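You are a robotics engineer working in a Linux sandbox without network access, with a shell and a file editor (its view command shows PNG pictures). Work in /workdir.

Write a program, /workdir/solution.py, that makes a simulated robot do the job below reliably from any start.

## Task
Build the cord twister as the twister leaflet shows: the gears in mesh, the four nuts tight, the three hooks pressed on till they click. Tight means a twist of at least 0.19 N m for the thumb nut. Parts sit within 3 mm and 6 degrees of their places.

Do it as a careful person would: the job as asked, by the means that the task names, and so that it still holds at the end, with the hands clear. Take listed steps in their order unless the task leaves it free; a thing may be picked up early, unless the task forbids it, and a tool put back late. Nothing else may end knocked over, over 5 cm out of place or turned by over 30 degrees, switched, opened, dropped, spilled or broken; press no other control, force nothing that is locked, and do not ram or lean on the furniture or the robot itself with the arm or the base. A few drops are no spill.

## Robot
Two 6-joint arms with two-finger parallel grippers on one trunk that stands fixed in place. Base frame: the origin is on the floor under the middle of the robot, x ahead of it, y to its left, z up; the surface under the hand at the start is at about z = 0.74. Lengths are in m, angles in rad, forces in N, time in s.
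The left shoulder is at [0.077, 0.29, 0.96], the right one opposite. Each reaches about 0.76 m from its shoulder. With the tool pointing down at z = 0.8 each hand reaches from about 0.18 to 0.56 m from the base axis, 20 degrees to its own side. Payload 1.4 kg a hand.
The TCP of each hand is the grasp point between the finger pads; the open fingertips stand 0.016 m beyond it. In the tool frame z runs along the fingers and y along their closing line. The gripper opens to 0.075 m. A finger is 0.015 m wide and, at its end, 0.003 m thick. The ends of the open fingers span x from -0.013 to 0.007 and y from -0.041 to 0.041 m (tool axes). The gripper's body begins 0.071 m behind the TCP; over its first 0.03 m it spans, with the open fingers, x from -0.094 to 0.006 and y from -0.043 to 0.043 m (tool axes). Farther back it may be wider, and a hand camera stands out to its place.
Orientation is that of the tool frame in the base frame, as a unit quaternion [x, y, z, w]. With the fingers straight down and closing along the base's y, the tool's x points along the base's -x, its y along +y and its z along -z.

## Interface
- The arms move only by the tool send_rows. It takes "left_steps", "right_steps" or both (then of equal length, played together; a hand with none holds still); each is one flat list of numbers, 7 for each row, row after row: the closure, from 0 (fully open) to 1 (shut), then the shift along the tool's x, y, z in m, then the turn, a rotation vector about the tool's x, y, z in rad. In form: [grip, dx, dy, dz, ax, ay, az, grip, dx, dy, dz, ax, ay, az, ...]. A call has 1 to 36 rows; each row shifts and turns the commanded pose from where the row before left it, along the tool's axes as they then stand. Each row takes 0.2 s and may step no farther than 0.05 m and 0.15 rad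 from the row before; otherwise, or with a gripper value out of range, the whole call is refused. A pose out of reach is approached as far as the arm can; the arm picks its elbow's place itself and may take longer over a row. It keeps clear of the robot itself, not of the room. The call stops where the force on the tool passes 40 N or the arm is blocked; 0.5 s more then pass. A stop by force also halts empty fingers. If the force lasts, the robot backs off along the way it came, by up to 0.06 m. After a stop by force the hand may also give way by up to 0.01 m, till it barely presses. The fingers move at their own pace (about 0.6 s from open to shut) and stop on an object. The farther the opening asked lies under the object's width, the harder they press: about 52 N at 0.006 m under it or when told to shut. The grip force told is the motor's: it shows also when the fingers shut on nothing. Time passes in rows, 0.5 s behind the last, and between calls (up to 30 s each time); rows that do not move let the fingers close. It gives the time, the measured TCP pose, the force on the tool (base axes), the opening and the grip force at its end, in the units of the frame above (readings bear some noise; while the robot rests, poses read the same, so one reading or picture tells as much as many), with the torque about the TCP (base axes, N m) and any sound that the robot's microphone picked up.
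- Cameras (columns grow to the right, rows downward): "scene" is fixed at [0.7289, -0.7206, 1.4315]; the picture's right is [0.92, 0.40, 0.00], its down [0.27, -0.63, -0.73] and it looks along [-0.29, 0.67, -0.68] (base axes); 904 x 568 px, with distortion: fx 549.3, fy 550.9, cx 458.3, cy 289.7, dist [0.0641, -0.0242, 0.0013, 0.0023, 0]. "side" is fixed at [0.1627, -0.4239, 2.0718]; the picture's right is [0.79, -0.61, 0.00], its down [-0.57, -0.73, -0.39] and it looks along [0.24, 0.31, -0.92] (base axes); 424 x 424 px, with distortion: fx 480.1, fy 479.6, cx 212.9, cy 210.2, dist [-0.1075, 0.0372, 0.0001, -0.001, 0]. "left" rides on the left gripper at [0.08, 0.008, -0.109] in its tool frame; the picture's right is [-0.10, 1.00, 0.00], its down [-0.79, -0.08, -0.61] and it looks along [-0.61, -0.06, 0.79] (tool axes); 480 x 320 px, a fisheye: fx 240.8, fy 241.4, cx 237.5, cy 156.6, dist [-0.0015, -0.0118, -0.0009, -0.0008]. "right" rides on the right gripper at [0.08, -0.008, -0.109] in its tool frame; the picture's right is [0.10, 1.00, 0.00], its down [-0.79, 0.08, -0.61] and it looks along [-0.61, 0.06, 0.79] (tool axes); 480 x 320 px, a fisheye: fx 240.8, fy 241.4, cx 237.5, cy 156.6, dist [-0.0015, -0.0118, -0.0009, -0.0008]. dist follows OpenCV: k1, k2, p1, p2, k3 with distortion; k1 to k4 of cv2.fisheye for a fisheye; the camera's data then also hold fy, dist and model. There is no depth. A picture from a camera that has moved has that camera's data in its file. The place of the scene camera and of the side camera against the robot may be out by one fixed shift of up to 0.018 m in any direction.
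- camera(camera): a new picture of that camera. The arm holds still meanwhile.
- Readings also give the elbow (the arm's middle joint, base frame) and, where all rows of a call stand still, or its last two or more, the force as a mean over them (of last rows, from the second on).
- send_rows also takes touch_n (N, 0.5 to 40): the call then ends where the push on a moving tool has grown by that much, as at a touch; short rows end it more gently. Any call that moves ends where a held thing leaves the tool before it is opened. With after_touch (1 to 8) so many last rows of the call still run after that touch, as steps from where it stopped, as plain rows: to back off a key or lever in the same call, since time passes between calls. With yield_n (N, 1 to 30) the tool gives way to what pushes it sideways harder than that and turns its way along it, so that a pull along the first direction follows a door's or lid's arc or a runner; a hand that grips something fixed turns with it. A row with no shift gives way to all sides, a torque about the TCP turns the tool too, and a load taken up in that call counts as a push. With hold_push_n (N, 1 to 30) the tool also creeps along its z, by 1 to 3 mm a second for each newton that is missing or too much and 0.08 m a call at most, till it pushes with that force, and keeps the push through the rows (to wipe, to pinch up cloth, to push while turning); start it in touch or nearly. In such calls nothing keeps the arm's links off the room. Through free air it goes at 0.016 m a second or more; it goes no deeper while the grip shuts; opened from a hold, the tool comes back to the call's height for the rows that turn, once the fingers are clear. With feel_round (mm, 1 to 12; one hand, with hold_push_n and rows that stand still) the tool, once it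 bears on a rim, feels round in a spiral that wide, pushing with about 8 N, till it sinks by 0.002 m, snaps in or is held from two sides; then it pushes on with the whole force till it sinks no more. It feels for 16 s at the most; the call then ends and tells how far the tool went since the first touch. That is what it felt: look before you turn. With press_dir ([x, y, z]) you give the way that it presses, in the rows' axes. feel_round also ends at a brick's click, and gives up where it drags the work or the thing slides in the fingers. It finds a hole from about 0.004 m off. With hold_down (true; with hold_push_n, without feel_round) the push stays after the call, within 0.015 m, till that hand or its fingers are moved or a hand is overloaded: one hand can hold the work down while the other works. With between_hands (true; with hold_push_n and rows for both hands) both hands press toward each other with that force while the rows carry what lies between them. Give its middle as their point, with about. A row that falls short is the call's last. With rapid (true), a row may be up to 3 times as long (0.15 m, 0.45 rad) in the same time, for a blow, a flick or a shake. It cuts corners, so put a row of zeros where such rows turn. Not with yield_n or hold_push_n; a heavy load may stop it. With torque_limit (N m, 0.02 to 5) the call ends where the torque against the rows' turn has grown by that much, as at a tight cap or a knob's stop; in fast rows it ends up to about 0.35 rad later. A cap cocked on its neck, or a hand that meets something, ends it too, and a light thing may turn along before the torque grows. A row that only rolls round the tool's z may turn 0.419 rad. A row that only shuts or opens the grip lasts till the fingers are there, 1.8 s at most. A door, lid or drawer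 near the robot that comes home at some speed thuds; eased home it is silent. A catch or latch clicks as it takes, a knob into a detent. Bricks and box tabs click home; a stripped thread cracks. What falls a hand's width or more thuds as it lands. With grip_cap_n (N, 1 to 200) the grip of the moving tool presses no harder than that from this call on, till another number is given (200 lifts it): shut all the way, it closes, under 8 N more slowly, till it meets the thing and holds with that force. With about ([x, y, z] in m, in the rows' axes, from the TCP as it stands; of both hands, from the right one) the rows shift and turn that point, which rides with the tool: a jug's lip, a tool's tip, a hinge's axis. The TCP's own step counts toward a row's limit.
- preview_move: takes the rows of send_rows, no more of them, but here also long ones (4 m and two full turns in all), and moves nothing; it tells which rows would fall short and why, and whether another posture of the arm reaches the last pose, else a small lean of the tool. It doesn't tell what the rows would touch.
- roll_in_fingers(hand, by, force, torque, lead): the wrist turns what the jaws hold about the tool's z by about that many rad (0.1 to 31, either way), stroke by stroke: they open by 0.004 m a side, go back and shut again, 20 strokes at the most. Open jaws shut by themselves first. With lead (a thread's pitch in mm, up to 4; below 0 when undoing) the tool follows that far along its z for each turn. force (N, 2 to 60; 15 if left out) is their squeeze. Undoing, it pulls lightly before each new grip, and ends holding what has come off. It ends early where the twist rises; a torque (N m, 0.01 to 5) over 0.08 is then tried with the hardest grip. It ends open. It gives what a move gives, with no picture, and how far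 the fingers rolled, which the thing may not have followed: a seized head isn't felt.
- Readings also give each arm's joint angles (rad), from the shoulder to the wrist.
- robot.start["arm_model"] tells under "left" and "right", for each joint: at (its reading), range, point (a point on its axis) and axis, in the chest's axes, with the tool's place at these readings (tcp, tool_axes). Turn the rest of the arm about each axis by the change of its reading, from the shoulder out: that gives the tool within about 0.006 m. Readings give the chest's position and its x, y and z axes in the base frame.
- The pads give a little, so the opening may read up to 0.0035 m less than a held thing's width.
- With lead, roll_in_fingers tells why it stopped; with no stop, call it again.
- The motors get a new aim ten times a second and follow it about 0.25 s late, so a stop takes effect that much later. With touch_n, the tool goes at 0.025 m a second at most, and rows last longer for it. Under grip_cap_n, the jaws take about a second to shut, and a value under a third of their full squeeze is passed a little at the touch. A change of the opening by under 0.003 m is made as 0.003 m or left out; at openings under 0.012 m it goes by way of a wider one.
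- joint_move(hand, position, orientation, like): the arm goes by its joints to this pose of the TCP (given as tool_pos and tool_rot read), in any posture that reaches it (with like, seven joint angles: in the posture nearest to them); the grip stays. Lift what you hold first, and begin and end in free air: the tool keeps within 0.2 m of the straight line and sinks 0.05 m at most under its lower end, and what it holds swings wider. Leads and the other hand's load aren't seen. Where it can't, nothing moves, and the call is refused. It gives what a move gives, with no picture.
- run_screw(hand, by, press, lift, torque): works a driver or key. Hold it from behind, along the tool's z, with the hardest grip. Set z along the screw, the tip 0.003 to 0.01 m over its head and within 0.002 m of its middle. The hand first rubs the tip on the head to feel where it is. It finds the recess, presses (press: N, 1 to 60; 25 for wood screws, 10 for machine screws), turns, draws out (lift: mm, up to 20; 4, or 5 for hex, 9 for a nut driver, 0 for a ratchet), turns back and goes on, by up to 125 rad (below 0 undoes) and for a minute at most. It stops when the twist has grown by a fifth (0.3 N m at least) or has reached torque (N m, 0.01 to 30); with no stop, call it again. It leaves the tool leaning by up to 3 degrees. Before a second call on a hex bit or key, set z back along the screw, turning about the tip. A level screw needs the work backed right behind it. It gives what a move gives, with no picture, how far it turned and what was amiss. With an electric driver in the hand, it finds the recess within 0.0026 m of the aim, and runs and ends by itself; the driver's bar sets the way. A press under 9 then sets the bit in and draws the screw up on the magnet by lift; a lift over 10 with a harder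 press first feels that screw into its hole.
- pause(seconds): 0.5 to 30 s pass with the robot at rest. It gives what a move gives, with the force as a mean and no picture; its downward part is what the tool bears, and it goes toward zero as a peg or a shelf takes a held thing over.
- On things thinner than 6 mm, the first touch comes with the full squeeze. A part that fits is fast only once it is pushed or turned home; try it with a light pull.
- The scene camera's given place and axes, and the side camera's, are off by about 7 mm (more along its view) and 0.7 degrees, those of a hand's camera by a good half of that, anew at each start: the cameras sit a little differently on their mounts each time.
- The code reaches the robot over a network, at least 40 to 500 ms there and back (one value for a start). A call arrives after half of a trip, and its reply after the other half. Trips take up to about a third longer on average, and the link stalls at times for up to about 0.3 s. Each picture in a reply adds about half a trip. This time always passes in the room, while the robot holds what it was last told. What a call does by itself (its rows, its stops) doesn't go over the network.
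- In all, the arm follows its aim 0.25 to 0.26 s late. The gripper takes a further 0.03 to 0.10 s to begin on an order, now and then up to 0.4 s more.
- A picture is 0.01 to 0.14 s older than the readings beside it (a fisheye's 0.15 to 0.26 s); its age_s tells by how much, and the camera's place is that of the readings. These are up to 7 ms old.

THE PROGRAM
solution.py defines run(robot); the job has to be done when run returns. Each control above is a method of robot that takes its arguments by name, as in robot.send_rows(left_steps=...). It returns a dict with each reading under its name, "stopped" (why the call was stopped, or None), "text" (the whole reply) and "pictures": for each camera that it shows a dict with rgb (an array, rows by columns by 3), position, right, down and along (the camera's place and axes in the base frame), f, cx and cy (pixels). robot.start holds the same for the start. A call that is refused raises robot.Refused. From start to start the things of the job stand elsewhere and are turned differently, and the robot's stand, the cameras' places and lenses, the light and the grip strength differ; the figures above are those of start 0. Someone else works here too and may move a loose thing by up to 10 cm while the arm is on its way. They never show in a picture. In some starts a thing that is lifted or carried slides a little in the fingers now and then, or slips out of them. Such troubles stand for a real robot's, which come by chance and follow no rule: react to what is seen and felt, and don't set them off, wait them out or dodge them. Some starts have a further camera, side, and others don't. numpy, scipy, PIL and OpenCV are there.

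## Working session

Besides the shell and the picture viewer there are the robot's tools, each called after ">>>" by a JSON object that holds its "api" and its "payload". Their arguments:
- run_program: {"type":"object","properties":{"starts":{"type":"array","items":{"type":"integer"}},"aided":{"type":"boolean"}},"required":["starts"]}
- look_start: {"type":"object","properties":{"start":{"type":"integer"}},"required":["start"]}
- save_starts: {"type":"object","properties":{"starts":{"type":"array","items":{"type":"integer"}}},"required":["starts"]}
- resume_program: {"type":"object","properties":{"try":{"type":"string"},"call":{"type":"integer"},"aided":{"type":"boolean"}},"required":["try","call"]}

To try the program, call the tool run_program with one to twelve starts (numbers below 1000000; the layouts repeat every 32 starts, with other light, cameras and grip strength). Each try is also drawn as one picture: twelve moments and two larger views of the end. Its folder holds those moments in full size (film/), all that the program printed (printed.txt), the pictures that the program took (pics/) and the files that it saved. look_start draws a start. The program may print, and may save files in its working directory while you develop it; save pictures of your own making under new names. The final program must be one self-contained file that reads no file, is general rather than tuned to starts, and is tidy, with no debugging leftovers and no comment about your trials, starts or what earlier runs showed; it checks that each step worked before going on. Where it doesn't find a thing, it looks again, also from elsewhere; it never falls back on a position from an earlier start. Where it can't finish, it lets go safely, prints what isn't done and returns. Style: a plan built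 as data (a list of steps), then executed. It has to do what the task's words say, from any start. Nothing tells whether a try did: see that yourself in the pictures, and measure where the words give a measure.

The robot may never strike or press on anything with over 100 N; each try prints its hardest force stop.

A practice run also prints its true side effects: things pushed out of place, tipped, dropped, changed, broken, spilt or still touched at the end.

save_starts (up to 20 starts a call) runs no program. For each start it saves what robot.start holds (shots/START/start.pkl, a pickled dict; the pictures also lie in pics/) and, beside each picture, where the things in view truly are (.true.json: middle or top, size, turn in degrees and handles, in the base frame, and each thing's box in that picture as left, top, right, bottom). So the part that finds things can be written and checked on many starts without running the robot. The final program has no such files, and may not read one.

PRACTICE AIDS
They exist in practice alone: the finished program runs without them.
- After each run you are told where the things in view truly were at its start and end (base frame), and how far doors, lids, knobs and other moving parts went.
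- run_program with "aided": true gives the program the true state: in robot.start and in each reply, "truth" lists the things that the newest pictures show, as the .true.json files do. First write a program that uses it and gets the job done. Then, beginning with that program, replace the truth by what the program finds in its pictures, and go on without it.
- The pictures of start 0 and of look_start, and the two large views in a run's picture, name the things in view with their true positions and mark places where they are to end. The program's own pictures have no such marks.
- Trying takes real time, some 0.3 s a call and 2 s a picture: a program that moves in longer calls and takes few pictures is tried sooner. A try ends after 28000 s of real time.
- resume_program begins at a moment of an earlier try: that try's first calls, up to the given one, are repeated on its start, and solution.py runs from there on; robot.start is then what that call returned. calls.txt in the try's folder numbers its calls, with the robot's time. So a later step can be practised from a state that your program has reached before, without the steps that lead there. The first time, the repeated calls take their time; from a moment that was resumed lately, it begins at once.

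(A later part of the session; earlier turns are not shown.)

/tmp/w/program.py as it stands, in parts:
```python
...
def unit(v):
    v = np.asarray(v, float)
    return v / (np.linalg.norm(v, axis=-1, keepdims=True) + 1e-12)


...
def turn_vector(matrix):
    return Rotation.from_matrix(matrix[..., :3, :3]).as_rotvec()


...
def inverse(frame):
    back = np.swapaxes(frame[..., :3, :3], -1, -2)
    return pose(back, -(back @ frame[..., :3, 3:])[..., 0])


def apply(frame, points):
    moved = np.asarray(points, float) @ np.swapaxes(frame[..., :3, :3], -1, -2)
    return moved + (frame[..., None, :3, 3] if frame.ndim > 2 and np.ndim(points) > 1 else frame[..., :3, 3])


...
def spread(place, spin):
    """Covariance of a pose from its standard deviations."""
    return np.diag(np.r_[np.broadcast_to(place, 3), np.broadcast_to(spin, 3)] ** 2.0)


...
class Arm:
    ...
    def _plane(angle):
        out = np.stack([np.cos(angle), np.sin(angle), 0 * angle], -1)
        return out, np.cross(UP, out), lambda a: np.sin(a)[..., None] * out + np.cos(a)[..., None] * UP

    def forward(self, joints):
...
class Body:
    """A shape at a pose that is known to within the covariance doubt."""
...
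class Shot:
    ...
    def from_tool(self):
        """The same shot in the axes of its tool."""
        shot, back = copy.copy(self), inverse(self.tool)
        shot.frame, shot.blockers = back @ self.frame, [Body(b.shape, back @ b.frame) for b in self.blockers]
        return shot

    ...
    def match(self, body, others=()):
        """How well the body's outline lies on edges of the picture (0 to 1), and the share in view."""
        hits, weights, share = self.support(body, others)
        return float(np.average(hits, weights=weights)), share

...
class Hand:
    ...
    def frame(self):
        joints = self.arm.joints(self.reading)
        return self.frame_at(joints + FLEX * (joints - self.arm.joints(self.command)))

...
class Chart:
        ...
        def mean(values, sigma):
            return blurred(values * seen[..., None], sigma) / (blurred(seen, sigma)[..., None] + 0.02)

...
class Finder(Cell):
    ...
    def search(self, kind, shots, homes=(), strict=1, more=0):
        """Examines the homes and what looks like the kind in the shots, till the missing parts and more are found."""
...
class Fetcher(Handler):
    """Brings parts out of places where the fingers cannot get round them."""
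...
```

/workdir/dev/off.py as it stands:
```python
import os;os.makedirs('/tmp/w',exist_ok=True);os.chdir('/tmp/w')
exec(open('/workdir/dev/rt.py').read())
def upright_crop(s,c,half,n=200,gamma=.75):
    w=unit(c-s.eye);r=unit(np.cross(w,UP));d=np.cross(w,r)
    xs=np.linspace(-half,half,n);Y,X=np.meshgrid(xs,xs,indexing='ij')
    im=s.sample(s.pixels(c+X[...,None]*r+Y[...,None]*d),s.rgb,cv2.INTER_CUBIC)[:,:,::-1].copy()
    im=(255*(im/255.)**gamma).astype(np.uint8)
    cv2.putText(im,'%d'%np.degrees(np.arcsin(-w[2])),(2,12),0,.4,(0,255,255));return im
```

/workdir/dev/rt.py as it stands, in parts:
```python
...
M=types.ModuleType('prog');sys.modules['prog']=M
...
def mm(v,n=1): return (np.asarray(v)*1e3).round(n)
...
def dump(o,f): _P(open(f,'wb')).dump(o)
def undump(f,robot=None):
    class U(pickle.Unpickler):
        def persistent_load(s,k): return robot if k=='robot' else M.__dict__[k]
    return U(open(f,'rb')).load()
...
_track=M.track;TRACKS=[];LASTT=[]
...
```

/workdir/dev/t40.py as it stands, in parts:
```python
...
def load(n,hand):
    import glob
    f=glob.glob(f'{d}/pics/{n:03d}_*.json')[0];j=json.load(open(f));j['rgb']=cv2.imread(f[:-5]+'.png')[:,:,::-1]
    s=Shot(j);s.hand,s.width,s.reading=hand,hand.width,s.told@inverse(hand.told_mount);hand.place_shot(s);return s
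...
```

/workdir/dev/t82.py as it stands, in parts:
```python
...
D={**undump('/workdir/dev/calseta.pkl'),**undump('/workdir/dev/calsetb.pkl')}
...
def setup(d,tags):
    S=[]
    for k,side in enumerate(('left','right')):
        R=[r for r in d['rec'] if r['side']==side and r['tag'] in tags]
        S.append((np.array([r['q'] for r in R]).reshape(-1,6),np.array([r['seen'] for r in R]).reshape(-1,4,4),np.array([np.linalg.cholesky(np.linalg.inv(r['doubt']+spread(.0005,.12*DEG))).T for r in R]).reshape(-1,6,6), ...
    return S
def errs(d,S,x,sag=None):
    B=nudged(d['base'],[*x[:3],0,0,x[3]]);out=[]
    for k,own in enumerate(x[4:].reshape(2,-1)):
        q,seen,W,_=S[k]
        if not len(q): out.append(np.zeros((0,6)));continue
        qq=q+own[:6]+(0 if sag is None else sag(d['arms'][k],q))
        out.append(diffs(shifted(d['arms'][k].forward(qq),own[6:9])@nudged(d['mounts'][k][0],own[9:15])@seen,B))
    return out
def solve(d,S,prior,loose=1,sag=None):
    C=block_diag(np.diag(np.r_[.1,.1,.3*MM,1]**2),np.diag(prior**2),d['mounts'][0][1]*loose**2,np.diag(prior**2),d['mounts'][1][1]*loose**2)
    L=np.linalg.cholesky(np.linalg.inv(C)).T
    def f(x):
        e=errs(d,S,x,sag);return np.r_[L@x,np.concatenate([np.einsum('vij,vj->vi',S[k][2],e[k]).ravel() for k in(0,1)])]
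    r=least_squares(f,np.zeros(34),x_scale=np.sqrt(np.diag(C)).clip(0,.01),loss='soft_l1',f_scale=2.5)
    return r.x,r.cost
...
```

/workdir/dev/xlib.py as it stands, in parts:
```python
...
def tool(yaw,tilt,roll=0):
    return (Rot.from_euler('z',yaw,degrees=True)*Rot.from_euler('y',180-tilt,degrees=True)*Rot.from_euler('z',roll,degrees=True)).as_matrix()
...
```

```bash
cd /workdir && cat > dev/t83.py <<'E'
# linearised study: per-start parameters marginalised, shared features tested
import sys;__name__='x'
exec(open('/workdir/dev/t82.py').read())
TAGS=['cal','ov','id','ins']
def chain(arm,q):
    head,sh,el,pi,sw,ro=q.T;out,side,lean=arm._plane(head);tot=sh+el+pi
    p2=arm.root+arm.stand_off*out;p3=p2+arm.upper*lean(sh);p4=p3+arm.fore*lean(sh+el-arm.crook);p5=p4+arm.neck*lean(tot)
    F=arm.forward(q);return [np.tile(arm.root,(len(q),1)),p2,p3,p4,p5,p5],F,out,side,lean
lin={}
for s,d in D.items():
    S=setup(d,TAGS);x,_=solve(d,S,np.r_[np.radians([3]*6),[.03]*3],3)
    e0=np.vstack(errs(d,S,x));J=np.stack([(np.vstack(errs(d,S,x+1e-6*u))-e0)/1e-6 for u in np.eye(34)],-1)
    lin[s]=dict(x=x,e0=e0,J=J,W=np.vstack([S[0][2],S[1][2]]),q=np.vstack([S[0][0],S[1][0]]),k=np.r_[[0]*len(S[0][0]),[1]*len(S[1][0])],tag=np.array([r['tag'] for k in(0,1) for r in S[k][3]]),d=d)
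dump(lin,'/workdir/dev/lin.pkl')
E
python dev/t83.py; cat > dev/t84.py <<'E'
exec(open('/workdir/dev/off.py').read())
lin=undump('/workdir/dev/lin.pkl')
def geom(L):
    G=[]
    for q,k in zip(L['q'],L['k']):
        arm=L['d']['arms'][k];head,sh,el,pi,sw,ro=q;out,side,lean=arm._plane(np.array(head));A=np.array
        p2=arm.root+arm.stand_off*out;p3=p2+arm.upper*lean(A(sh));p4=p3+arm.fore*lean(A(sh+el-arm.crook));p5=p4+arm.neck*lean(A(sh+el+pi));F=arm.forward(q)
        ax=[turn_vector((arm.forward(q+1e-6*u)@inverse(F))[:3,:3])/1e-6 for u in np.eye(6)]
        G.append(dict(p=[arm.root,p2,p3,p4,p5,p5],ax=ax,F=F,out=out,side=side))
    return G
for L in lin.values():
    L['G']=geom(L);L['Jq']=np.array([L['J'][v][:,4+15*k:4+15*k+6] for v,k in enumerate(L['k'])]);L['Jp']=np.array([L['J'][v][:,4+15*k+6:4+15*k+9] for v,k in enumerate(L['k'])]);L['Jm']=np.array([L['J'][v][:,4+15*k+9:4+15*k+15] for v,k in enumerate(L['k'])])
def tau(g,j):
    F=g['F'];ms=[(.6,(g['p'][1]+g['p'][2])/2,2),(.5,g['p'][2],2),(.4,(g['p'][2]+g['p'][3])/2,3),(.4,g['p'][3],3),(.35,g['p'][4],4),(.8,apply(F,[-.03,0,-.11]),6)]
    return sum(m*9.8*np.cross(c-g['p'][j],-UP)@g['ax'][j] for m,c,n in ms if n>j)
def jf(j,f): return lambda L:L['Jq'][:,:,j]*np.array([f(q,g) for q,g in zip(L['q'],L['G'])])[:,None]
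def pf(f): return lambda L:np.einsum('vij,vj->vi',L['Jp'],np.array([f(q,g) for q,g in zip(L['q'],L['G'])]))
FE={}
for j in range(6):
    FE[f'off{j}']=jf(j,lambda q,g:1);FE[f'gain{j}']=jf(j,lambda q,g,j=j:q[j]-[0,.7,1.3,.7,0,0][j])
    FE[f'sin{j}']=jf(j,lambda q,g,j=j:np.sin(q[j]));FE[f'cos{j}']=jf(j,lambda q,g,j=j:np.cos(q[j]))
    FE[f'sin2{j}']=jf(j,lambda q,g,j=j:np.sin(2*q[j]));FE[f'cos2{j}']=jf(j,lambda q,g,j=j:np.cos(2*q[j]))
    if j: FE[f'tau{j}']=jf(j,lambda q,g,j=j:tau(g,j));FE[f'sgn{j}']=jf(j,lambda q,g,j=j:np.tanh(tau(g,j)/.03))
for j in(1,2,3): FE[f'len{j}']=pf(lambda q,g,j=j:g['p'][j+1]-g['p'][j])
FE['so']=pf(lambda q,g:g['out']);FE['lat']=pf(lambda q,g:g['side'])
for i in range(3): FE[f'tool{i}']=pf(lambda q,g,i=i:g['F'][:3,i])
def rot(ax): return lambda L:np.array([np.r_[np.cross(ax(g),L['d']['base'][:3,3]-g['p'][0]),ax(g)] for g in L['G']])
FE['tiltx']=rot(lambda g:np.eye(3)[0]);FE['tilty']=rot(lambda g:np.eye(3)[1]);FE['twist']=rot(lambda g:g['out'])
for L in lin.values(): L['F']={n:f(L) for n,f in FE.items()}
P0=np.r_[np.radians([.6,.8,.8,2.5,2.5,2.5]),8*MM,2*MM,1*MM]
def system(L,own,P,loose,tags=None):
    d=L['d'];C=block_diag(np.diag(np.r_[.1,.1,.3*MM,1]**2),np.diag(P**2),d['mounts'][0][1]*loose**2,np.diag(P**2),d['mounts'][1][1]*loose**2,*[[[sd**2]] for n,sd in own for k in(0,1)])
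    J=np.concatenate([L['J']]+[(L['F'][n]*(L['k']==k)[:,None])[...,None] for n,sd in own for k in(0,1)],-1)
    return np.linalg.inv(C),J,L['e0']-L['J']@L['x']
def total(shared,own=(),P=P0,loose=1,show=False):
    th=np.zeros(len(shared));ws={s:np.ones(len(L['q'])) for s,L in lin.items()}
    for it in range(4):
        N=1e-6*np.eye(len(shared));b=np.zeros(len(shared));keep=[]
        for s,L in lin.items():
            K,J,e=system(L,own,P,loose);F=np.stack([L['F'][n] for n in shared],-1) if shared else np.zeros(e.shape+(0,))
            W=L['W']*np.sqrt(ws[s])[:,None,None];A=(W@J).reshape(-1,J.shape[-1]);B=(W@F).reshape(len(A),-1);r=(W@e[...,None]).ravel()
            H=np.linalg.inv(K+A.T@A);N+=B.T@B-B.T@A@H@A.T@B;b+=B.T@r-B.T@A@H@A.T@r;keep.append((s,L,K,J,e,F,A,B,r,H))
        th=-np.linalg.solve(N,b) if shared else th;cost=0;R=[]
        for s,L,K,J,e,F,A,B,r,H in keep:
            x=-H@A.T@(r+B@th);res=e+J@x+F@th;c2=((L['W']@res[...,None])**2).sum((1,2));ws[s]=1/np.sqrt(1+c2/12)
            cost+=(24*(np.sqrt(1+c2/12)-1)).sum()+x@K@x-np.linalg.slogdet(H)[1]-np.linalg.slogdet(K)[1];R.append(res)
    R=np.vstack(R);return cost,th,np.sqrt((R[:,:3]**2).sum(1).mean())*1e3,np.degrees(np.sqrt((R[:,3:]**2).sum(1).mean()))
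if __name__=='__main__':
  shared,own=[],[];print(total(shared))
  for step in range(9):
    c=[(total(shared+[n],own)[0],n,None) for n in FE if n not in shared]+[(total(shared,own+[(n,sd)])[0],n,sd) for n,sd in [(n,.003 if n in('so','lat') or n[:4]=='tool' else .01) for n in FE if n[:3] not in('off','tau')] if (n,sd) not in own]
    c.sort(key=lambda e:e[0]);_,n,sd=c[0]
    if sd: own.append((n,sd))
    else: shared.append(n)
    r=total(shared,own);print(n,sd,round(r[0]),r[1].round(4),round(r[2],2),round(r[3],2),[(round(a),b,c_) for a,b,c_ in c[1:4]],flush=True)
E
time OMP_NUM_THREADS=1 python dev/t84.py | cut -c1-220
```

```text
(np.float64(8030.462310871017), array([], dtype=float64), np.float64(2.0589852028608737), np.float64(0.5540095805644216))
tilty 0.01 6649 [] 2.0 0.38 [(6823, 'tilty', None), (7102, 'tool2', None), (7166, 'tool2', 0.003)]
tool2 None 5624 [-0.0041] 1.96 0.35 [(5693, 'tool2', 0.003), (5937, 'tau3', None), (6153, 'sin24', None)]
sgn3 None 5407 [-0.0037  0.0024] 1.93 0.35 [(5432, 'tau3', None), (5449, 'sgn3', 0.01), (5523, 'tool1', 0.003)]
sin24 None 5270 [-0.0028  0.0029 -0.0028] 1.91 0.34 [(5276, 'sin4', None), (5279, 'gain4', None), (5295, 'tau4', None)]
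tau3 None 5115 [-0.0017  0.0017 -0.004   0.0055] 1.87 0.34 [(5187, 'tool1', 0.003), (5199, 'len3', None), (5214, 'cos23', None)]
tau1 None 5019 [-0.0014  0.0016 -0.0047  0.0067  0.0004] 1.93 0.33 [(5023, 'sin1', None), (5033, 'tool1', 0.003), (5036, 'gain1', None)]
tool1 0.003 4935 [-0.0015  0.0015 -0.0046  0.0067  0.0004] 1.88 0.33 [(4952, 'gain0', None), (4954, 'sin0', None), (4964, 'so', 0.003)]
gain0 None 4869 [-0.0014  0.0014 -0.0042  0.0061  0.0007  0.0026] 1.84 0.33 [(4872, 'sin0', None), (4887, 'tilty', None), (4888, 'so', None)]
tilty None 4819 [-0.0014  0.0014 -0.0043  0.0062  0.0007  0.0027 -0.0153] 1.84 0.33 [(4837, 'tau4', None), (4853, 'sin25', None), (4856, 'sgn5', None)]
real	0m19.861s
user	0m18.921s
sys	0m0.453s
```

```bash
cd /workdir && cat > dev/t85.py <<'E'
import sys;__name__='x'
exec(open('/workdir/dev/t84.py').read())
def cv(shared,own,train,P=P0,loose=1):
    th=total(shared,own,P,loose)[1];E={'ins':[],'id':[]};X=[]
    for s,L in lin.items():
        K,J,e=system(L,own,P,loose);e=e+(np.stack([L['F'][n] for n in shared],-1)@th if shared else 0);tr=np.isin(L['tag'],train);w=np.ones(len(e))
        for it in range(5):
            W=(L['W']*np.sqrt(w)[:,None,None])[tr];A=(W@J[tr]).reshape(-1,J.shape[-1]);x=-np.linalg.solve(K+A.T@A,A.T@(W@e[tr][...,None]).ravel())
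            res=e+J@x;w=1/np.sqrt(1+((L['W']@res[...,None])**2).sum((1,2))/12)
        tcp=np.array([g['F'][:3,3] for g in L['G']]);B=L['d']['base'][:3,3];at=res[:,:3]+np.cross(res[:,3:],tcp-B)
        near=np.linalg.norm(tcp-B,axis=1)<.15
        E['ins'].append(np.c_[at,res[:,3:]][(L['tag']=='ins')&near]);E['id'].append(np.c_[at,res[:,3:]][np.isin(L['tag'],['id','ins'])&~near]);X.append(x)
    f=lambda e:f'{np.sqrt((e[:,:3]**2).sum(1).mean())*1e3:.2f} (z {np.sqrt((e[:,2]**2).mean())*1e3:.2f} max {np.linalg.norm(e[:,:3],axis=1).max()*1e3:.1f})/{np.degrees(np.sqrt((e[:,3:]**2).sum(1).mean())):.2f}'
    print(shared,[n for n,_ in own],train,'near',f(np.vstack(E['ins'])),'far',f(np.vstack(E['id'])),th.round(4));return np.array(X)
T=[('tilty',.01)]
cv([],[],['cal']);cv([],[],['cal','ov']);cv([],T,['cal']);X=cv([],T,['cal','ov']);print(dg(X[:,-2:]).T)
cv([],T+[('tiltx',.005)],['cal','ov'])
cv(['tool2'],T,['cal']);cv(['tool2'],T,['cal','ov']);cv([],T+[('tool2',.004)],['cal','ov']);cv(['tool2','tilty'],[],['cal','ov']);cv(['tool2','tilty'],T,['cal','ov'])
cv(['tool2','tau3','sgn3','sin24'],T,['cal','ov']);X=cv(['tool2','tau3','sgn3','sin24','tau1','tilty'],T,['cal','ov'])
print(dg(X[:,4:10].std(0)),mm(X[:,10:13].std(0)),dg(X[:,-2:]).T)
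E
OMP_NUM_THREADS=1 python dev/t85.py | cut -c1-220; python - <<'E'
import pickle
for s in (0,1,2,9,27):
    d=pickle.load(open(f'/workdir/shots/{s}/start.pkl','rb'));print(d['chest position'],d['chest axes'])
E
```

```text
[] [] ['cal'] near 1.90 (z 1.03 max 6.0)/0.56 far 3.58 (z 2.35 max 12.8)/0.51 []
[] [] ['cal', 'ov'] near 1.83 (z 0.84 max 5.0)/0.70 far 2.89 (z 1.81 max 10.6)/0.64 []
[] ['tilty'] ['cal'] near 1.90 (z 1.07 max 6.2)/0.54 far 3.44 (z 2.24 max 12.7)/0.49 []
[] ['tilty'] ['cal', 'ov'] near 1.85 (z 1.08 max 6.1)/0.59 far 2.75 (z 1.70 max 11.0)/0.52 []
[[-0.6 -0.6 -0.6 -0.8 -0.8 -0.3 -0.6 -0.7 -1.  -0.2 -0.9]
 [-0.9 -1.1 -1.6 -0.7 -1.1 -1.3 -1.2 -1.1 -0.7 -0.3 -1.1]]
[] ['tilty', 'tiltx'] ['cal', 'ov'] near 1.76 (z 0.94 max 5.6)/0.54 far 2.60 (z 1.47 max 10.9)/0.51 []
['tool2'] ['tilty'] ['cal'] near 1.63 (z 0.85 max 5.1)/0.42 far 2.87 (z 1.37 max 11.2)/0.40 [-0.0041]
['tool2'] ['tilty'] ['cal', 'ov'] near 1.69 (z 0.89 max 4.7)/0.46 far 2.57 (z 1.25 max 10.1)/0.40 [-0.0041]
[] ['tilty', 'tool2'] ['cal', 'ov'] near 1.66 (z 0.88 max 4.9)/0.47 far 2.56 (z 1.25 max 10.2)/0.40 []
['tool2', 'tilty'] [] ['cal', 'ov'] near 1.70 (z 0.87 max 4.7)/0.48 far 2.61 (z 1.28 max 10.1)/0.44 [-0.0042 -0.0138]
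['tool2', 'tilty'] ['tilty'] ['cal', 'ov'] near 1.70 (z 0.90 max 4.8)/0.46 far 2.58 (z 1.25 max 10.1)/0.41 [-0.0041 -0.014 ]
['tool2', 'tau3', 'sgn3', 'sin24'] ['tilty'] ['cal', 'ov'] near 1.52 (z 0.77 max 4.5)/0.45 far 2.60 (z 1.35 max 10.9)/0.39 [-0.0017  0.0055  0.0017 -0.004 ]
['tool2', 'tau3', 'sgn3', 'sin24', 'tau1', 'tilty'] ['tilty'] ['cal', 'ov'] near 1.52 (z 0.77 max 4.6)/0.43 far 2.63 (z 1.29 max 11.2)/0.40 [-0.0014  0.0067  0.0016 -0.0047  0.0004 -0.0151]
[0.3 0.4 0.3 2.4 1.5 1.6] [6.3 1.4 0.5] [[ 0.2 -0.1 -0.1  0.1 -0.   0.4 -0.   0.  -0.1  0.3 -0. ]
 [-0.1 -0.2 -0.7  0.1 -0.3 -0.5 -0.3 -0.2  0.1  0.6 -0.2]]
[-0.0, -0.0001, 0.96] [[1.0, -0.0002, 0.0], [0.0002, 1.0, 0.0], [0.0, 0.0, 1.0]]
[0.0, 0.0, 0.9598] [[1.0, -0.0002, 0.0], [0.0002, 1.0, 0.0], [0.0, 0.0, 1.0]]
[-0.0001, -0.0, 0.96] [[1.0, -0.0002, 0.0], [0.0002, 1.0, 0.0], [0.0, 0.0, 1.0]]
[0.0001, -0.0, 0.96] [[1.0, -0.0002, 0.0], [0.0002, 1.0, 0.0], [0.0, 0.0, 1.0]]
[-0.0001, 0.0001, 0.9598] [[1.0, -0.0002, 0.0], [0.0002, 1.0, 0.0], [0.0, 0.0, 1.0]]
```

```bash
cd /workdir && cat > dev/t86.py <<'E'
import re,glob,collections,numpy as np
num=lambda s:np.array(list(map(float,s.split())))
S=collections.defaultdict(list);N=collections.defaultdict(list);bad=[]
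for f in sorted(glob.glob('/workdir/runs/03[5689]_start*/log.txt')):
    n=0;kind=None;ent=None;seq=''
    for l in open(f):
        if l.startswith('  TAP'): kind=re.match(r'  TAP (.*?) (blocked|IN)',l)[1];n+=1
        if l.startswith('  ENTER'):
            ent=num(re.search(r'\[(.*?)\]',l)[1])
        if l.startswith('  SLID') or l.startswith('  CLICK'):
            v=num(re.search(r'\[(.*?)\]',l)[1]);ok=' True' in l
            S[kind,ok].append((np.hypot(*ent[:2]),np.hypot(*v[:2]),f.split('/')[-2]))
            if ok: N[kind].append(n);n=0
        if l.startswith('!!!') and n: N[kind].append(-n);n=0
for k,v in sorted(S.items()):
    a=np.array([x[:2] for x in v]);print(k,len(v),'enter',np.percentile(a[:,0],[10,50,90,97,100]).round(1),'end',np.percentile(a[:,1],[10,50,90,97,100]).round(1))
for k,v in N.items(): print(k,sorted(collections.Counter(v).items()))
print([(round(a,1),round(b,1),f) for a,b,f in S['thumb nut',True] if max(a,b)>2.5])
print([(round(a,1),round(b,1),f[:3]+f[9:]) for a,b,f in S['thumb nut',False]])
E
python dev/t86.py | sed 's/np.float64//g'; grep -h "^!!!" runs/03[5689]_start*/log.txt | sed 's/^!!! [^:]*: //; s/[0-9]\+/N/g' | cut -c1-90 | sort | uniq -c | sort -rn
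```

```text
('cover', True) 32 enter [0.4 0.7 1.3 2.1 2.7] end [0.5 0.9 1.9 2.4 2.5]
('drive gear', False) 11 enter [ 0.7  1.2  8.7 10.  10.6] end [ 4.5  6.6  9.8 10.8 11.2]
('drive gear', True) 47 enter [0.3 0.6 1.2 1.7 3.5] end [0.4 1.1 2.3 2.9 3.4]
('hook', False) 6 enter [0.5 1.3 3.8 4.  4.2] end [2.1 2.6 3.9 4.4 4.6]
('hook', True) 73 enter [0.5 1.4 2.6 3.7 3.8] end [0.7 1.6 3.5 4.6 4.8]
('small gear', False) 2 enter [10.7 11.  11.3 11.3 11.4] end [10.1 10.7 11.2 11.3 11.3]
('small gear', True) 99 enter [0.3 0.7 1.3 1.6 5.7] end [0.4 0.9 2.3 2.9 3.3]
('spacer', False) 6 enter [ 4.8  9.8 13.2 13.4 13.4] end [ 7.2  9.1 10.7 11.1 11.3]
('spacer', True) 131 enter [0.3 0.7 1.8 2.4 4.5] end [0.4 1.2 2.5 3.3 4.3]
('thumb nut', False) 45 enter [ 4.9  7.   8.6  9.5 10.3] end [ 7.2  8.9 11.9 13.1 13.4]
('thumb nut', True) 122 enter [0.3 0.9 2.3 3.1 4.5] end [0.6 1.5 2.9 3.5 4.2]
drive gear [(-14, 1), (-2, 2), (-1, 1), (1, 35), (2, 9), (3, 2), (7, 1)]
small gear [(-14, 3), (1, 86), (2, 9), (3, 3), (6, 1)]
spacer [(-4, 1), (1, 123), (2, 7), (3, 1)]
cover [(1, 30), (2, 2)]
thumb nut [(-14, 1), (-13, 3), (-1, 3), (1, 68), (2, 17), (3, 22), (4, 2), (5, 6), (6, 2), (7, 1), (9, 2), (11, 2)]
hook [(-14, 2), (-2, 1), (1, 47), (2, 19), (3, 3), (4, 1), (5, 2), (7, 1)]
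[((3.0), (2.5), '035_start36'), ((0.7), (2.5), '035_start40'), ((0.9), (2.5), '035_start40'), ((1.8), (3.4), '035_start40'), ((2.2), (2.5), '035_start48'), ((1.0), (3.7), '035_start49'), ((1.3), (3.3), '035_start49'), ((2.3), (3.2), '035_start52'), ((1.6), (2.5), '035_start52'), ((2.8), (2.8), '035_start57'), ((0.7), (3.5), '035_start58'), ((1.3), (2.6), '035_start58'), ((0.7), (3.0), '035_start61'), ((1.9), (3.5), '035_start63'), ((2.1), (2.6), '035_start63'), ((3.1), (3.2), '035_start63'), ((4.5), (4.2), '036_start33'), ((2.6), (1.7), '036_start35'), ((2.1), (2.6), '036_start53'), ((0.3), (3.1), '036_start53'), ((2.2), (3.4), '036_start53'), ((3.1), (2.9), '036_start56'), ((2.5), (1.5), '036_start60'), ((0.7), (2.5), '039_start33'), ((1.1), (2.5), '039_start37'), ((3.6), (2.9), '039_start41'), ((2.6), (2.5), '039_start55'), ((3.8), (3.9), '039_start56')]
[((9.7), (13.4), '03536'), ((8.3), (10.5), '03536'), ((6.8), (8.7), '03540'), ((5.1), (8.0), '03540'), ((6.7), (8.2), '03540'), ((8.2), (8.2), '03540'), ((7.8), (8.1), '03540'), ((7.0), (8.8), '03540'), ((1.7), (6.9), '03543'), ((0.4), (5.2), '03543'), ((5.3), (10.3), '03552'), ((7.8), (10.1), '03552'), ((8.5), (9.8), '03552'), ((7.7), (13.2), '03552'), ((6.9), (10.1), '03558'), ((8.6), (9.9), '03558'), ((5.6), (8.7), '03558'), ((7.9), (11.1), '03558'), ((6.6), (7.4), '03558'), ((4.8), (9.5), '03558'), ((7.7), (7.8), '03558'), ((7.7), (8.5), '03558'), ((6.2), (8.2), '03558'), ((8.3), (7.9), '03561'), ((8.3), (8.9), '03563'), ((6.2), (7.7), '03563'), ((7.2), (9.8), '03563'), ((7.0), (6.8), '03563'), ((6.4), (9.6), '03563'), ((5.3), (7.1), '03563'), ((8.0), (12.7), '03633'), ((10.3), (9.6), '03633'), ((9.3), (11.8), '03633'), ((6.9), (11.3), '03634'), ((6.8), (11.8), '03647'), ((7.5), (8.0), '03651'), ((7.8), (11.1), '03660'),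 ((7.9), (10.6), '03660'), ((7.5), (12.7), '03956'), ((5.0), (7.8), '03956'), ((4.0), (7.0), '03956'), ((5.7), (7.7), '03956'), ((2.9), (7.6), '03956'), ((9.2), (11.9), '03956'), ((6.4), (9.8), '03960')]
     21 no hand can bring a hook to its place
     17 no hand can bring a thumb nut to its place
      8 the left hand finds no free way
      6 the fingers closed to N mm on the nut
      6 no hand can bring a spacer to its place
      5 the left hand did not get to its place: stopped in row N (left hand): the held thing left 
      5 a drive gear is nowhere to be seen
      4 the thumb nut does not go into its place
      4 the left hand was stopped: stopped in row N (left hand): the held thing left the tool; the
      4 the fingers closed to N mm on the drive gear
      3 the thumb nut sits askew in the fingers
      3 the small gear does not go into its place
      3 the hook is not where it was
      2 the thumb nut is not where it was
      2 the thumb nut is not in its place
      2 the right hand did not get to its place: stopped in row N (right hand): the held thing lef
      2 the left hand was stopped: stopped in row N (left hand): the force on the tool passed its 
      2 the hook does not go into its place
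      2 the fingers closed to N mm on the small gear
      2 the drive gear sits askew in the fingers
      1 the thumb nut lies elsewhere than it seemed to
      1 the spacer sits askew in the fingers
      1 the small gear is not where it was
      1 the right hand was stopped: stopped in row N (right hand): the held thing left the tool; t
      1 the left hand was stopped: stopped in row N (left hand): the arm was blocked (hand on some
      1 the drive gear is not where it was
      1 the drive gear does not go into its place
```

```bash
cd /workdir && cat dev/t73.py; python dev/t73.py runs/039_start56/cc/156.pkl 2>&1 | tail -3
```

```text
exec(open('/workdir/dev/off.py').read())
import glob
ims=[]
for f in sys.argv[1:]:
    c,side,seat,base,shot=undump('/workdir/runs/'+f)
    n=int(f[-7:-4]);load,kind,own,others,T=undump('/workdir/runs/'+f.replace('cc/','ins/')[:-7]+f'{n-1:03d}.pkl')
    h=[h for h in c.hands if h.side==side][0]
    for s in (own,shot):
        g=Body(BASE,c.base.frame,spread(1.5*MM,.3*DEG));held=h.held()
        b,sc,sh=track(g,s,c.others(c.base)+held);print(f,sc,sh,pdiff(b.frame,g.frame))
        ims.append(cv2.resize(draw(s,[b]+held,3,c.others(c.base),centre=apply(c.base.frame,[0,0,.02]),half=110,gamma=.75),(520,520)))
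cv2.imwrite('/workdir/v/m.png',np.hstack(ims))
                          ~~~~~~^^^^^^^^^^^^^^^^^^^^
  File "<string>", line 49, in undump
FileNotFoundError: [Errno 2] No such file or directory: '/workdir/runs/runs/039_start56/cc/156.pkl'
```

```bash
cd /workdir && cat dev/t72.py | head -40; python dev/t73.py 039_start56/cc/156.pkl 2>&1 | tail -3
```

```text
import glob,re,collections
S=collections.defaultdict(list)
for f in sorted(glob.glob('/workdir/runs/03[4568]_start*/log.txt')):
    cur=None;plans=[];L=open(f).read().split('\n');g=None
    for i,l in enumerate(L):
        m=re.search(r'PLAN (drive gear|small gear) .*w (\d+) tilt (\S+) final True',l)
        if m: plans.append(m.groups())
        m=re.search(r"grip_cap_n': 200.*w=(\S+) g=(\S+)",l)
        if m: w,g=map(float,m.groups());cur=None
        m=re.search(r'TAP (drive gear|small gear) .*tilt (\S+)',l)
        if m:
            if cur is None: cur=[f.split('/')[-2][1:3]+'_'+f.split('start')[1][:2],m[2],0,0];S[m[1],round(w/8)*8,g>25].append(cur)
            cur[2]+=1
        if 'SLID False' in l and cur: cur[3]+=1
for k,v in sorted(S.items()):
    print(k,len(v),'taps',collections.Counter(c[2] for c in v).most_common(),'slidfail',sum(c[3] for c in v))
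    if k[0][0]=='d': print('    ',' '.join(f'{c[0]}:t{c[1]}x{c[2]}' for c in v))
039_start56/cc/156.pkl 0.5162541006215887 0.05790645879732739 [0.5 0.7 0.4]mm [ 0. -0. -0.]deg
039_start56/cc/156.pkl 0.7428865125681704 0.045146726862302484 [ 1.2 -2.  -1.4]mm [ 0.1 -0.1  0.1]deg
```

View /workdir/v/m.png

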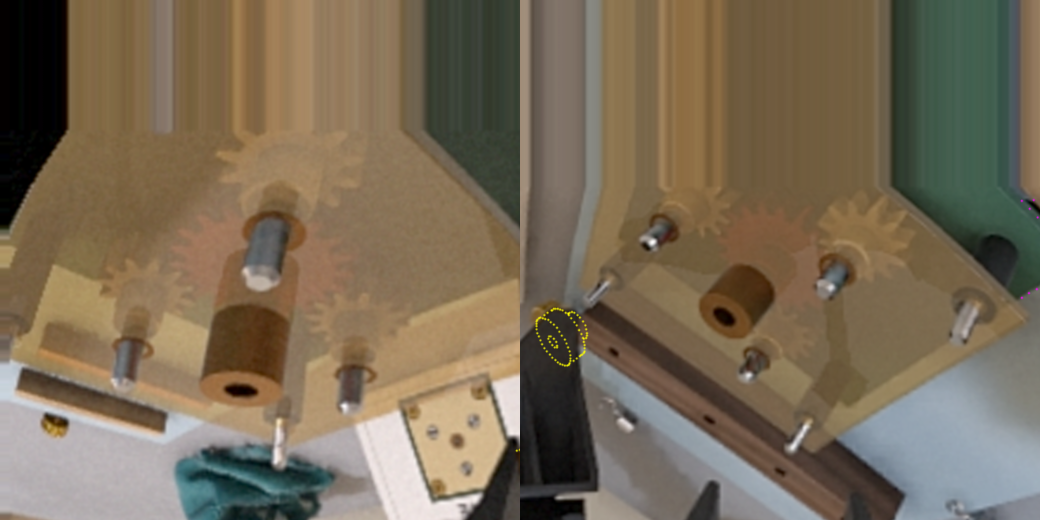

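```bash
cd /workdir && cat > dev/t87.py <<'E'
# alignment error of held parts at line-up, against truth
exec(open('/workdir/dev/off.py').read())
import re
M.Fetcher.gather=None
rows=[]
for d in sorted(glob.glob('/workdir/runs/'+sys.argv[1])):
    L=open(d+'/log.txt').read().split('\n');last=None;own=None;n=0
    for i,l in enumerate(L):
        if 'PLAN' in l and 'final True' in l: n=0
        if l.startswith('  INSPECT'):
            if not any(x.startswith('  CROSS') for x in L[i-3:i]): own=int(l.split()[1][2:])
        if l.startswith('  TAP thumb'):
            n+=1
            if n>1: continue
            load,kind,sh,others,T=undump(f'{d}/ins/{own:03d}.pkl');cov=[o for o in others if o.shape is COVER][0]
            v=sh.from_tool();o=[Body(b.shape,inverse(sh.tool)@b.frame) for b in others]
            b,sc,_=_track(Body(NUT,load.frame,load.doubt+spread(.0003,.005)),v,o)
            fr,_,_=_track(Body(NUT,load.frame,spread(.004,.03)),v,o)
            c,csc,csh=_track(Body(COVER,cov.frame,spread(.0015,.3*DEG)),sh,[x for x in others if x is not cov]+[Body(NUT,sh.tool@b.frame)])
            me=apply(sh.tool,b.middle);tn=min((t for t in T if t['name']=='thumb nut'),key=lambda t:np.linalg.norm(np.array(t['centre'])-me));tc=[t for t in T if t['name']=='gear cover']
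            if not tc: continue
            err=(me-c.middle)-(np.array(tn['centre'])-np.array(tc[0]['centre']));u=unit((me-sh.eye)*[1,1,0]);R=np.array([u,np.cross(UP,u),UP])
            free=np.array(list(map(float,re.search(r'free \[(.*?)\]',l)[1].split())))
            dep=(fr.middle-b.middle)@unit(b.middle-v.eye)
            rows.append((d[-11:],sh.hand.side[0],int(l.split()[-1]),mm(load.frame[:3,3],0),(R@err*1e3).round(1),(R@free).round(1),' IN ' in l,round(dep*1e3,1),round(csc,2),round(csh,2),int(np.degrees(np.arcsin(unit(sh.eye-me)[2]))),tn['tilt']))
            print(*rows[-1],flush=True)
dump(rows,f'/workdir/dev/nutrows{sys.argv[2]}.pkl')
E
(python dev/t87.py '039_start*' a > /tmp/a.txt 2>&1 & python dev/t87.py '036_start*' b > /tmp/b.txt 2>&1; wait); cat /tmp/a.txt /tmp/b.txt | sed 's/  */ /g; s/\[ /[/g; s/ \]/]/g; s/_start/_/' | cut -c1-130
```

```text
039_33 l 51 [10. 0. 17.] [-2.2 -0.4 -0.2] [-0.2 -0.2 -0.2] False -0.7 0.71 0.62 7 0
039_33 r 50 [9. -0. 16.] [0.6 0.2 0.3] [-0.1 -0.2 1.] False -1.6 0.76 0.72 8 1
039_33 l 21 [5. 0. 21.] [1.1 0.3 -2.6] [0.2 -0.3 1.5] False -1.8 0.78 0.56 36 1
039_33 l 31 [7. 0. 19.] [0.5 0.5 -0.9] [-0.3 0.5 -1.] False -1.6 0.83 0.79 26 2
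039_37 l 0 [-0. -0. 20.] [-0. -0.2 -2.4] [0. -0.3 0.] True 0.2 0.73 0.57 56 1
039_37 r 24 [3. 0. 19.] [1.2 0.7 -1.5] [0.6 -0.5 -0.1] True -0.2 0.84 0.84 29 1
039_37 r 31 [5. -0. 18.] [-0.9 -0.3 0.1] [-0.4 0.1 -0.9] True 0.5 0.82 0.67 24 0
039_37 l 0 [0. -0. 20.] [0.8 -0. -2.4] [1. 0.4 -0.8] False -0.9 0.75 0.72 56 0
039_38 l 27 [5. -0. 20.] [-0.3 -0.2 -0.2] [0.8 -0.3 0.9] True -2.1 0.75 0.69 30 1
039_38 l 42 [7. 0. 17.] [-1.9 0.8 0.4] [0.3 0.6 -0.8] False -0.3 0.74 0.5 16 0
039_38 l -37 [-9. 0. 16.] [-0.6 0.2 -0.7] [0.3 0.7 0.] False 5.7 0.81 0.74 88 4
039_38 l 2 [-2. -0. 20.] [-0.4 -0.4 -1.6] [0.1 -0. 0.6] False -0.2 0.82 0.77 53 1
039_38 l -21 [-6. 0. 21.] [-0.8 0.2 -4.] [-0.6 0.1 0.5] True 1.2 0.82 0.54 75 14
039_41 r 41 [7. 0. 17.] [-0.7 0.6 0.3] [-0.3 0.3 0.7] False -1.0 0.73 0.49 15 1
039_41 r 26 [6. 0. 22.] [1.5 -0.2 -0.4] [0.6 -0.1 1.6] False -0.4 0.84 0.69 31 2
039_41 l 21 [4. -0. 19.] [0.3 -1.8 0.3] [-0.4 -0.1 0.6] True -1.0 0.65 0.62 37 1
039_41 r 6 [1. -0. 21.] [0.2 -0.2 -1.5] [0.6 -0.2 0.7] False 1.3 0.66 0.43 50 1
039_50 r 51 [8. -0. 16.] [0.2 0.1 0.2] [-0.6 -1. -0.6] True -1.9 0.71 0.54 5 1
039_50 r 24 [5. -0. 19.] [-0.4 0.1 -1.2] [0.7 -0.1 0.6] True 0.0 0.82 0.76 31 1
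039_50 r 20 [4. -0. 20.] [0.1 0.2 -0.9] [0.3 0.1 0.2] True -0.0 0.82 0.75 34 0
039_50 r 41 [7. -0. 17.] [-1.1 0.8 -0.6] [-0.4 -0.4 -0.4] False -1.4 0.67 0.63 14 1
039_54 l 26 [5. -0. 19.] [-0.8 0.4 -1.1] [1.1 -0.7 -0.7] True -0.6 0.68 0.72 29 1
039_54 r 26 [5. -0. 19.] [0.8 0.7 -0.9] [0.3 0.2 0.5] True -0.5 0.85 0.61 32 1
039_54 r 21 [4. -0. 20.] [-1.2 0.5 0.4] [-0.1 -0.1 0.8] True -1.2 0.8 0.71 37 1
039_54 r 81 [7. -0. 11.] [2.3 1.3 -0.2] [0.3 -0.4 -0.1] False 0.7 0.47 0.81 -23 1
039_54 r 1 [1. -0. 21.] [-1.6 -0.5 -1.2] [-0.2 0.6 1.2] True 2.4 0.86 0.75 57 0
039_55 l 1 [-0. -0. 20.] [0.7 -0.2 -2.] [-0.4 0.7 1.1] True -0.7 0.62 0.61 54 1
039_55 r 36 [6. 0. 18.] [0.2 0.4 -0.7] [0.1 0.6 -0.2] True -0.8 0.68 0.87 22 1
039_55 l 1 [-1. -0. 21.] [1. -0.2 -2.8] [-0.6 0.1 0.4] True 1.6 0.7 0.42 54 1
039_55 r 15 [2. 0. 20.] [0.7 -1.2 -2.5] [0.6 -1. -0.9] False 0.1 0.67 0.6 42 1
039_56 l 41 [8. 0. 18.] [-2. -0.3 -0.] [-0.2 -1.1 -0.1] False -0.1 0.74 0.64 17 1
039_56 l 70 [8. -0. 12.] [1.2 -1.2 0.2] [0.5 -0.6 0.6] True 0.9 0.57 0.62 -13 1
039_56 r 56 [8. -0. 15.] [1.8 -0.1 -0.6] [-0.6 0.4 1.2] True -3.7 0.64 0.72 1 1
039_56 r 47 [8. -0. 17.] [-0.5 -0.9 -0.6] [-0.1 -0.3 1.5] False -1.0 0.74 0.81 11 1
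039_59 l 46 [8. 0. 21.] [-2. 0. 0.1] [0.5 -0.6 -0.4] False -0.1 0.72 0.67 14 1
039_59 r 51 [9. -0. 18.] [0.8 -0.1 -1.1] [0.2 -0.5 0.4] False 0.4 0.59 0.74 9 1
039_59 r 51 [9. -0. 17.] [-0.1 1. 0.8] [0.4 0.1 1.6] False 1.5 0.69 0.56 9 0
039_59 r 40 [8. -0. 18.] [-2.8 -1. 0.9] [0.3 0.6 0.7] True -0.1 0.68 0.8 19 0
039_60 l 38 [7. 0. 19.] [-1.7 0.5 0.1] [1. 0.5 0.4] False -0.8 0.79 0.61 22 1
039_60 l 46 [8. 0. 17.] [-2.3 1.3 -0.] [-0.6 -0.1 0.5] False -1.0 0.73 0.44 11 0
039_60 l 31 [5. 0. 18.] [-2.4 -0.3 0.2] [1.4 -0.2 -0.9] False -0.1 0.73 0.73 26 1
039_60 r 35 [5. -0. 18.] [0.2 -0.4 -0.8] [0.7 -0.9 0.3] True -0.5 0.53 0.69 22 1
036_33 l 42 [8. 0. 18.] [-2.3 -1. 0.2] [-0.1 -0.5 0.3] False -0.5 0.82 0.63 16 1
036_33 r 52 [8. -0. 16.] [-1.4 0.3 0.2] [3.9 -0.4 -0.7] False -0.8 0.74 0.72 7 1
036_33 l 26 [5. 0. 20.] [0.8 -0.5 -2.2] [-0. 0.3 1.2] True -1.5 0.75 0.58 31 2
036_34 l 26 [5. -0. 20.] [-0. 0.4 -0.7] [0.1 -0.2 1.4] True -1.3 0.78 0.65 31 1
036_34 l 31 [6. 0. 19.] [-0.5 0.4 0.3] [0.1 -0.2 2.8] True 0.2 0.84 0.34 25 2
036_34 r 54 [10. 0. 15.] [-2.9 -0.2 -1.] [-0.6 0.1 0.8] False 3.1 0.56 0.76 2 2
036_34 r 32 [6. 0. 20.] [1.8 -0.4 -1.1] [-0.5 -0.4 -0.4] True -1.4 0.56 0.74 25 1
036_35 l 60 [10. 0. 14.] [-1.7 -1. -0.4] [-0.1 -0. 0.6] False -1.3 0.55 0.65 -3 4
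036_35 r 56 [8. -0. 15.] [-1.7 0.5 0.2] [0.3 0.1 2.5] False -0.5 0.62 0.67 2 1
036_35 r 50 [8. -0. 17.] [-1. -1.1 -0.3] [0. 0. 1.] True -0.3 0.69 0.77 9 1
036_35 r 81 [9. -0. 10.] [0.4 -0.3 -0.5] [-0. -0.1 -0.3] False 0.6 0.54 0.88 -21 0
036_43 l 37 [6. 0. 18.] [-1.6 0.1 0.2] [0.6 0.3 3.1] False -1.1 0.79 0.6 22 1
036_43 l 50 [8. 0. 20.] [1.6 0.8 0.1] [0.1 0.3 0.9] True -1.6 0.77 0.39 10 2
036_43 r 51 [9. -0. 17.] [1. -0.4 -0.6] [-0.1 -0.4 0.3] True -0.2 0.72 0.68 6 1
036_43 r 36 [6. -0. 18.] [1.1 0.1 -1.2] [0.6 0.3 0.6] True -1.7 0.63 0.67 22 0
036_44 l 20 [4. -0. 21.] [0.7 -0. -2.1] [0.8 -0.1 1.1] False -0.4 0.7 0.82 35 1
036_44 l 21 [5. -0. 22.] [3.8 -0.6 -3.4] [0.1 0.3 -0.6] False -2.2 0.81 0.66 36 1
036_44 r 27 [5. 0. 19.] [-0.1 0.7 -0.2] [0.3 0.3 -0.7] True -0.2 0.81 0.81 30 1
036_44 l 74 [13. -0. 16.] [-0.5 -0.6 -0.7] [0.3 0.2 2.5] True 1.3 0.49 0.82 -16 1
036_44 r -1 [1. -0. 22.] [-0.2 -0. -2.5] [-0.7 0.4 0.] True 2.2 0.76 0.74 57 1
036_47 l 53 [10. 0. 17.] [-1.3 -0.2 0.3] [0.3 -0.5 1.8] False 0.8 0.68 0.6 5 1
036_47 l 40 [8. 0. 17.] [-0.7 0.4 0.6] [-0.4 -0.9 1.6] True -0.2 0.79 0.43 15 1
036_47 l 37 [8. 0. 19.] [-2. 0.3 0.6] [1.9 -0.5 -0.5] False 0.1 0.75 0.81 20 2
036_47 r 35 [7. -0. 18.] [-0.2 0.1 -0.3] [-0.1 -0. -0.5] True -0.6 0.7 0.67 22 1
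036_51 l 36 [7. 0. 18.] [-2. -0. -0.1] [-0.2 0.4 1.3] False -1.3 0.8 0.62 22 1
036_51 l 47 [8. -0. 16.] [-1.4 1.1 1.] [0.6 -0.3 -0.3] False -1.9 0.75 0.4 12 1
036_51 l 29 [5. -0. 18.] [0. -0.7 -1.3] [-0.1 -0.1 0.5] False -1.1 0.77 0.61 28 1
036_51 r 35 [7. -0. 19.] [0.2 -1. -1.4] [0.1 -0.4 0.3] True -1.6 0.57 0.61 21 1
036_53 l 37 [7. 0. 18.] [-1.4 0.3 -0.4] [0.8 0.1 -0.8] False -1.8 0.76 0.62 20 1
036_53 r 81 [12. 0. 12.] [4. 1. 0.9] [0.7 -0.4 -0.9] False -1.0 0.61 0.59 -23 0
036_53 r 51 [9. 0. 20.] [-0.4 -0.6 -0.7] [0.2 -0.3 -0.3] True -1.5 0.63 0.82 6 0
036_53 r 36 [7. -0. 18.] [-1.4 -1.1 -0.] [0.3 0.1 -0.3] False -0.0 0.6 0.66 20 0
036_56 l 40 [7. 0. 17.] [-1.2 0. 0.1] [0.3 -0.2 1.7] False -0.1 0.69 0.67 17 1
036_56 r 52 [9. 0. 17.] [1.2 0.1 -1.] [-0.8 0.8 -0.9] True 1.5 0.7 0.71 5 3
036_56 l -51 [-10. 0. 20.] [0.5 -0.6 -3.9] [-0.3 0.5 0.4] False 0.9 0.73 0.64 74 10
036_56 r 31 [6. -0. 19.] [0.3 0.4 -1.6] [0.8 -0.5 0.9] True -1.4 0.74 0.63 26 1
036_60 l 37 [7. 0. 18.] [-1.4 0.1 0.4] [1.4 -0.9 5.1] False -0.7 0.78 0.61 21 1
036_60 l 46 [7. 0. 17.] [-1.3 1. 0.] [0.9 0.5 -0.6] False -0.4 0.74 0.44 12 0
036_60 l 41 [6. 0. 16.] [-2.2 -0.9 0.2] [0.7 -0.6 -1.] False -0.4 0.69 0.81 17 0
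036_60 l 32 [5. 0. 18.] [-0.5 -1. -0.7] [-0. 0.6 1.] False -1.1 0.8 0.8 26 1
036_61 l 21 [3. -0. 20.] [-1.2 -0. 0.4] [0. 0. -0.8] False 0.6 0.8 0.67 39 1
036_61 l 32 [5. -0. 18.] [-1. -0.9 0.9] [0.6 0. -0.4] True -0.8 0.85 0.25 28 1
036_61 r 32 [5. -0. 18.] [-1.7 -0.8 0.6] [0.2 0.1 1.8] False 0.4 0.78 0.72 26 1
036_61 r 11 [3. 0. 22.] [-0.2 0. -1.4] [-1.2 0.1 -0.6] False 0.2 0.77 0.66 46 1
```

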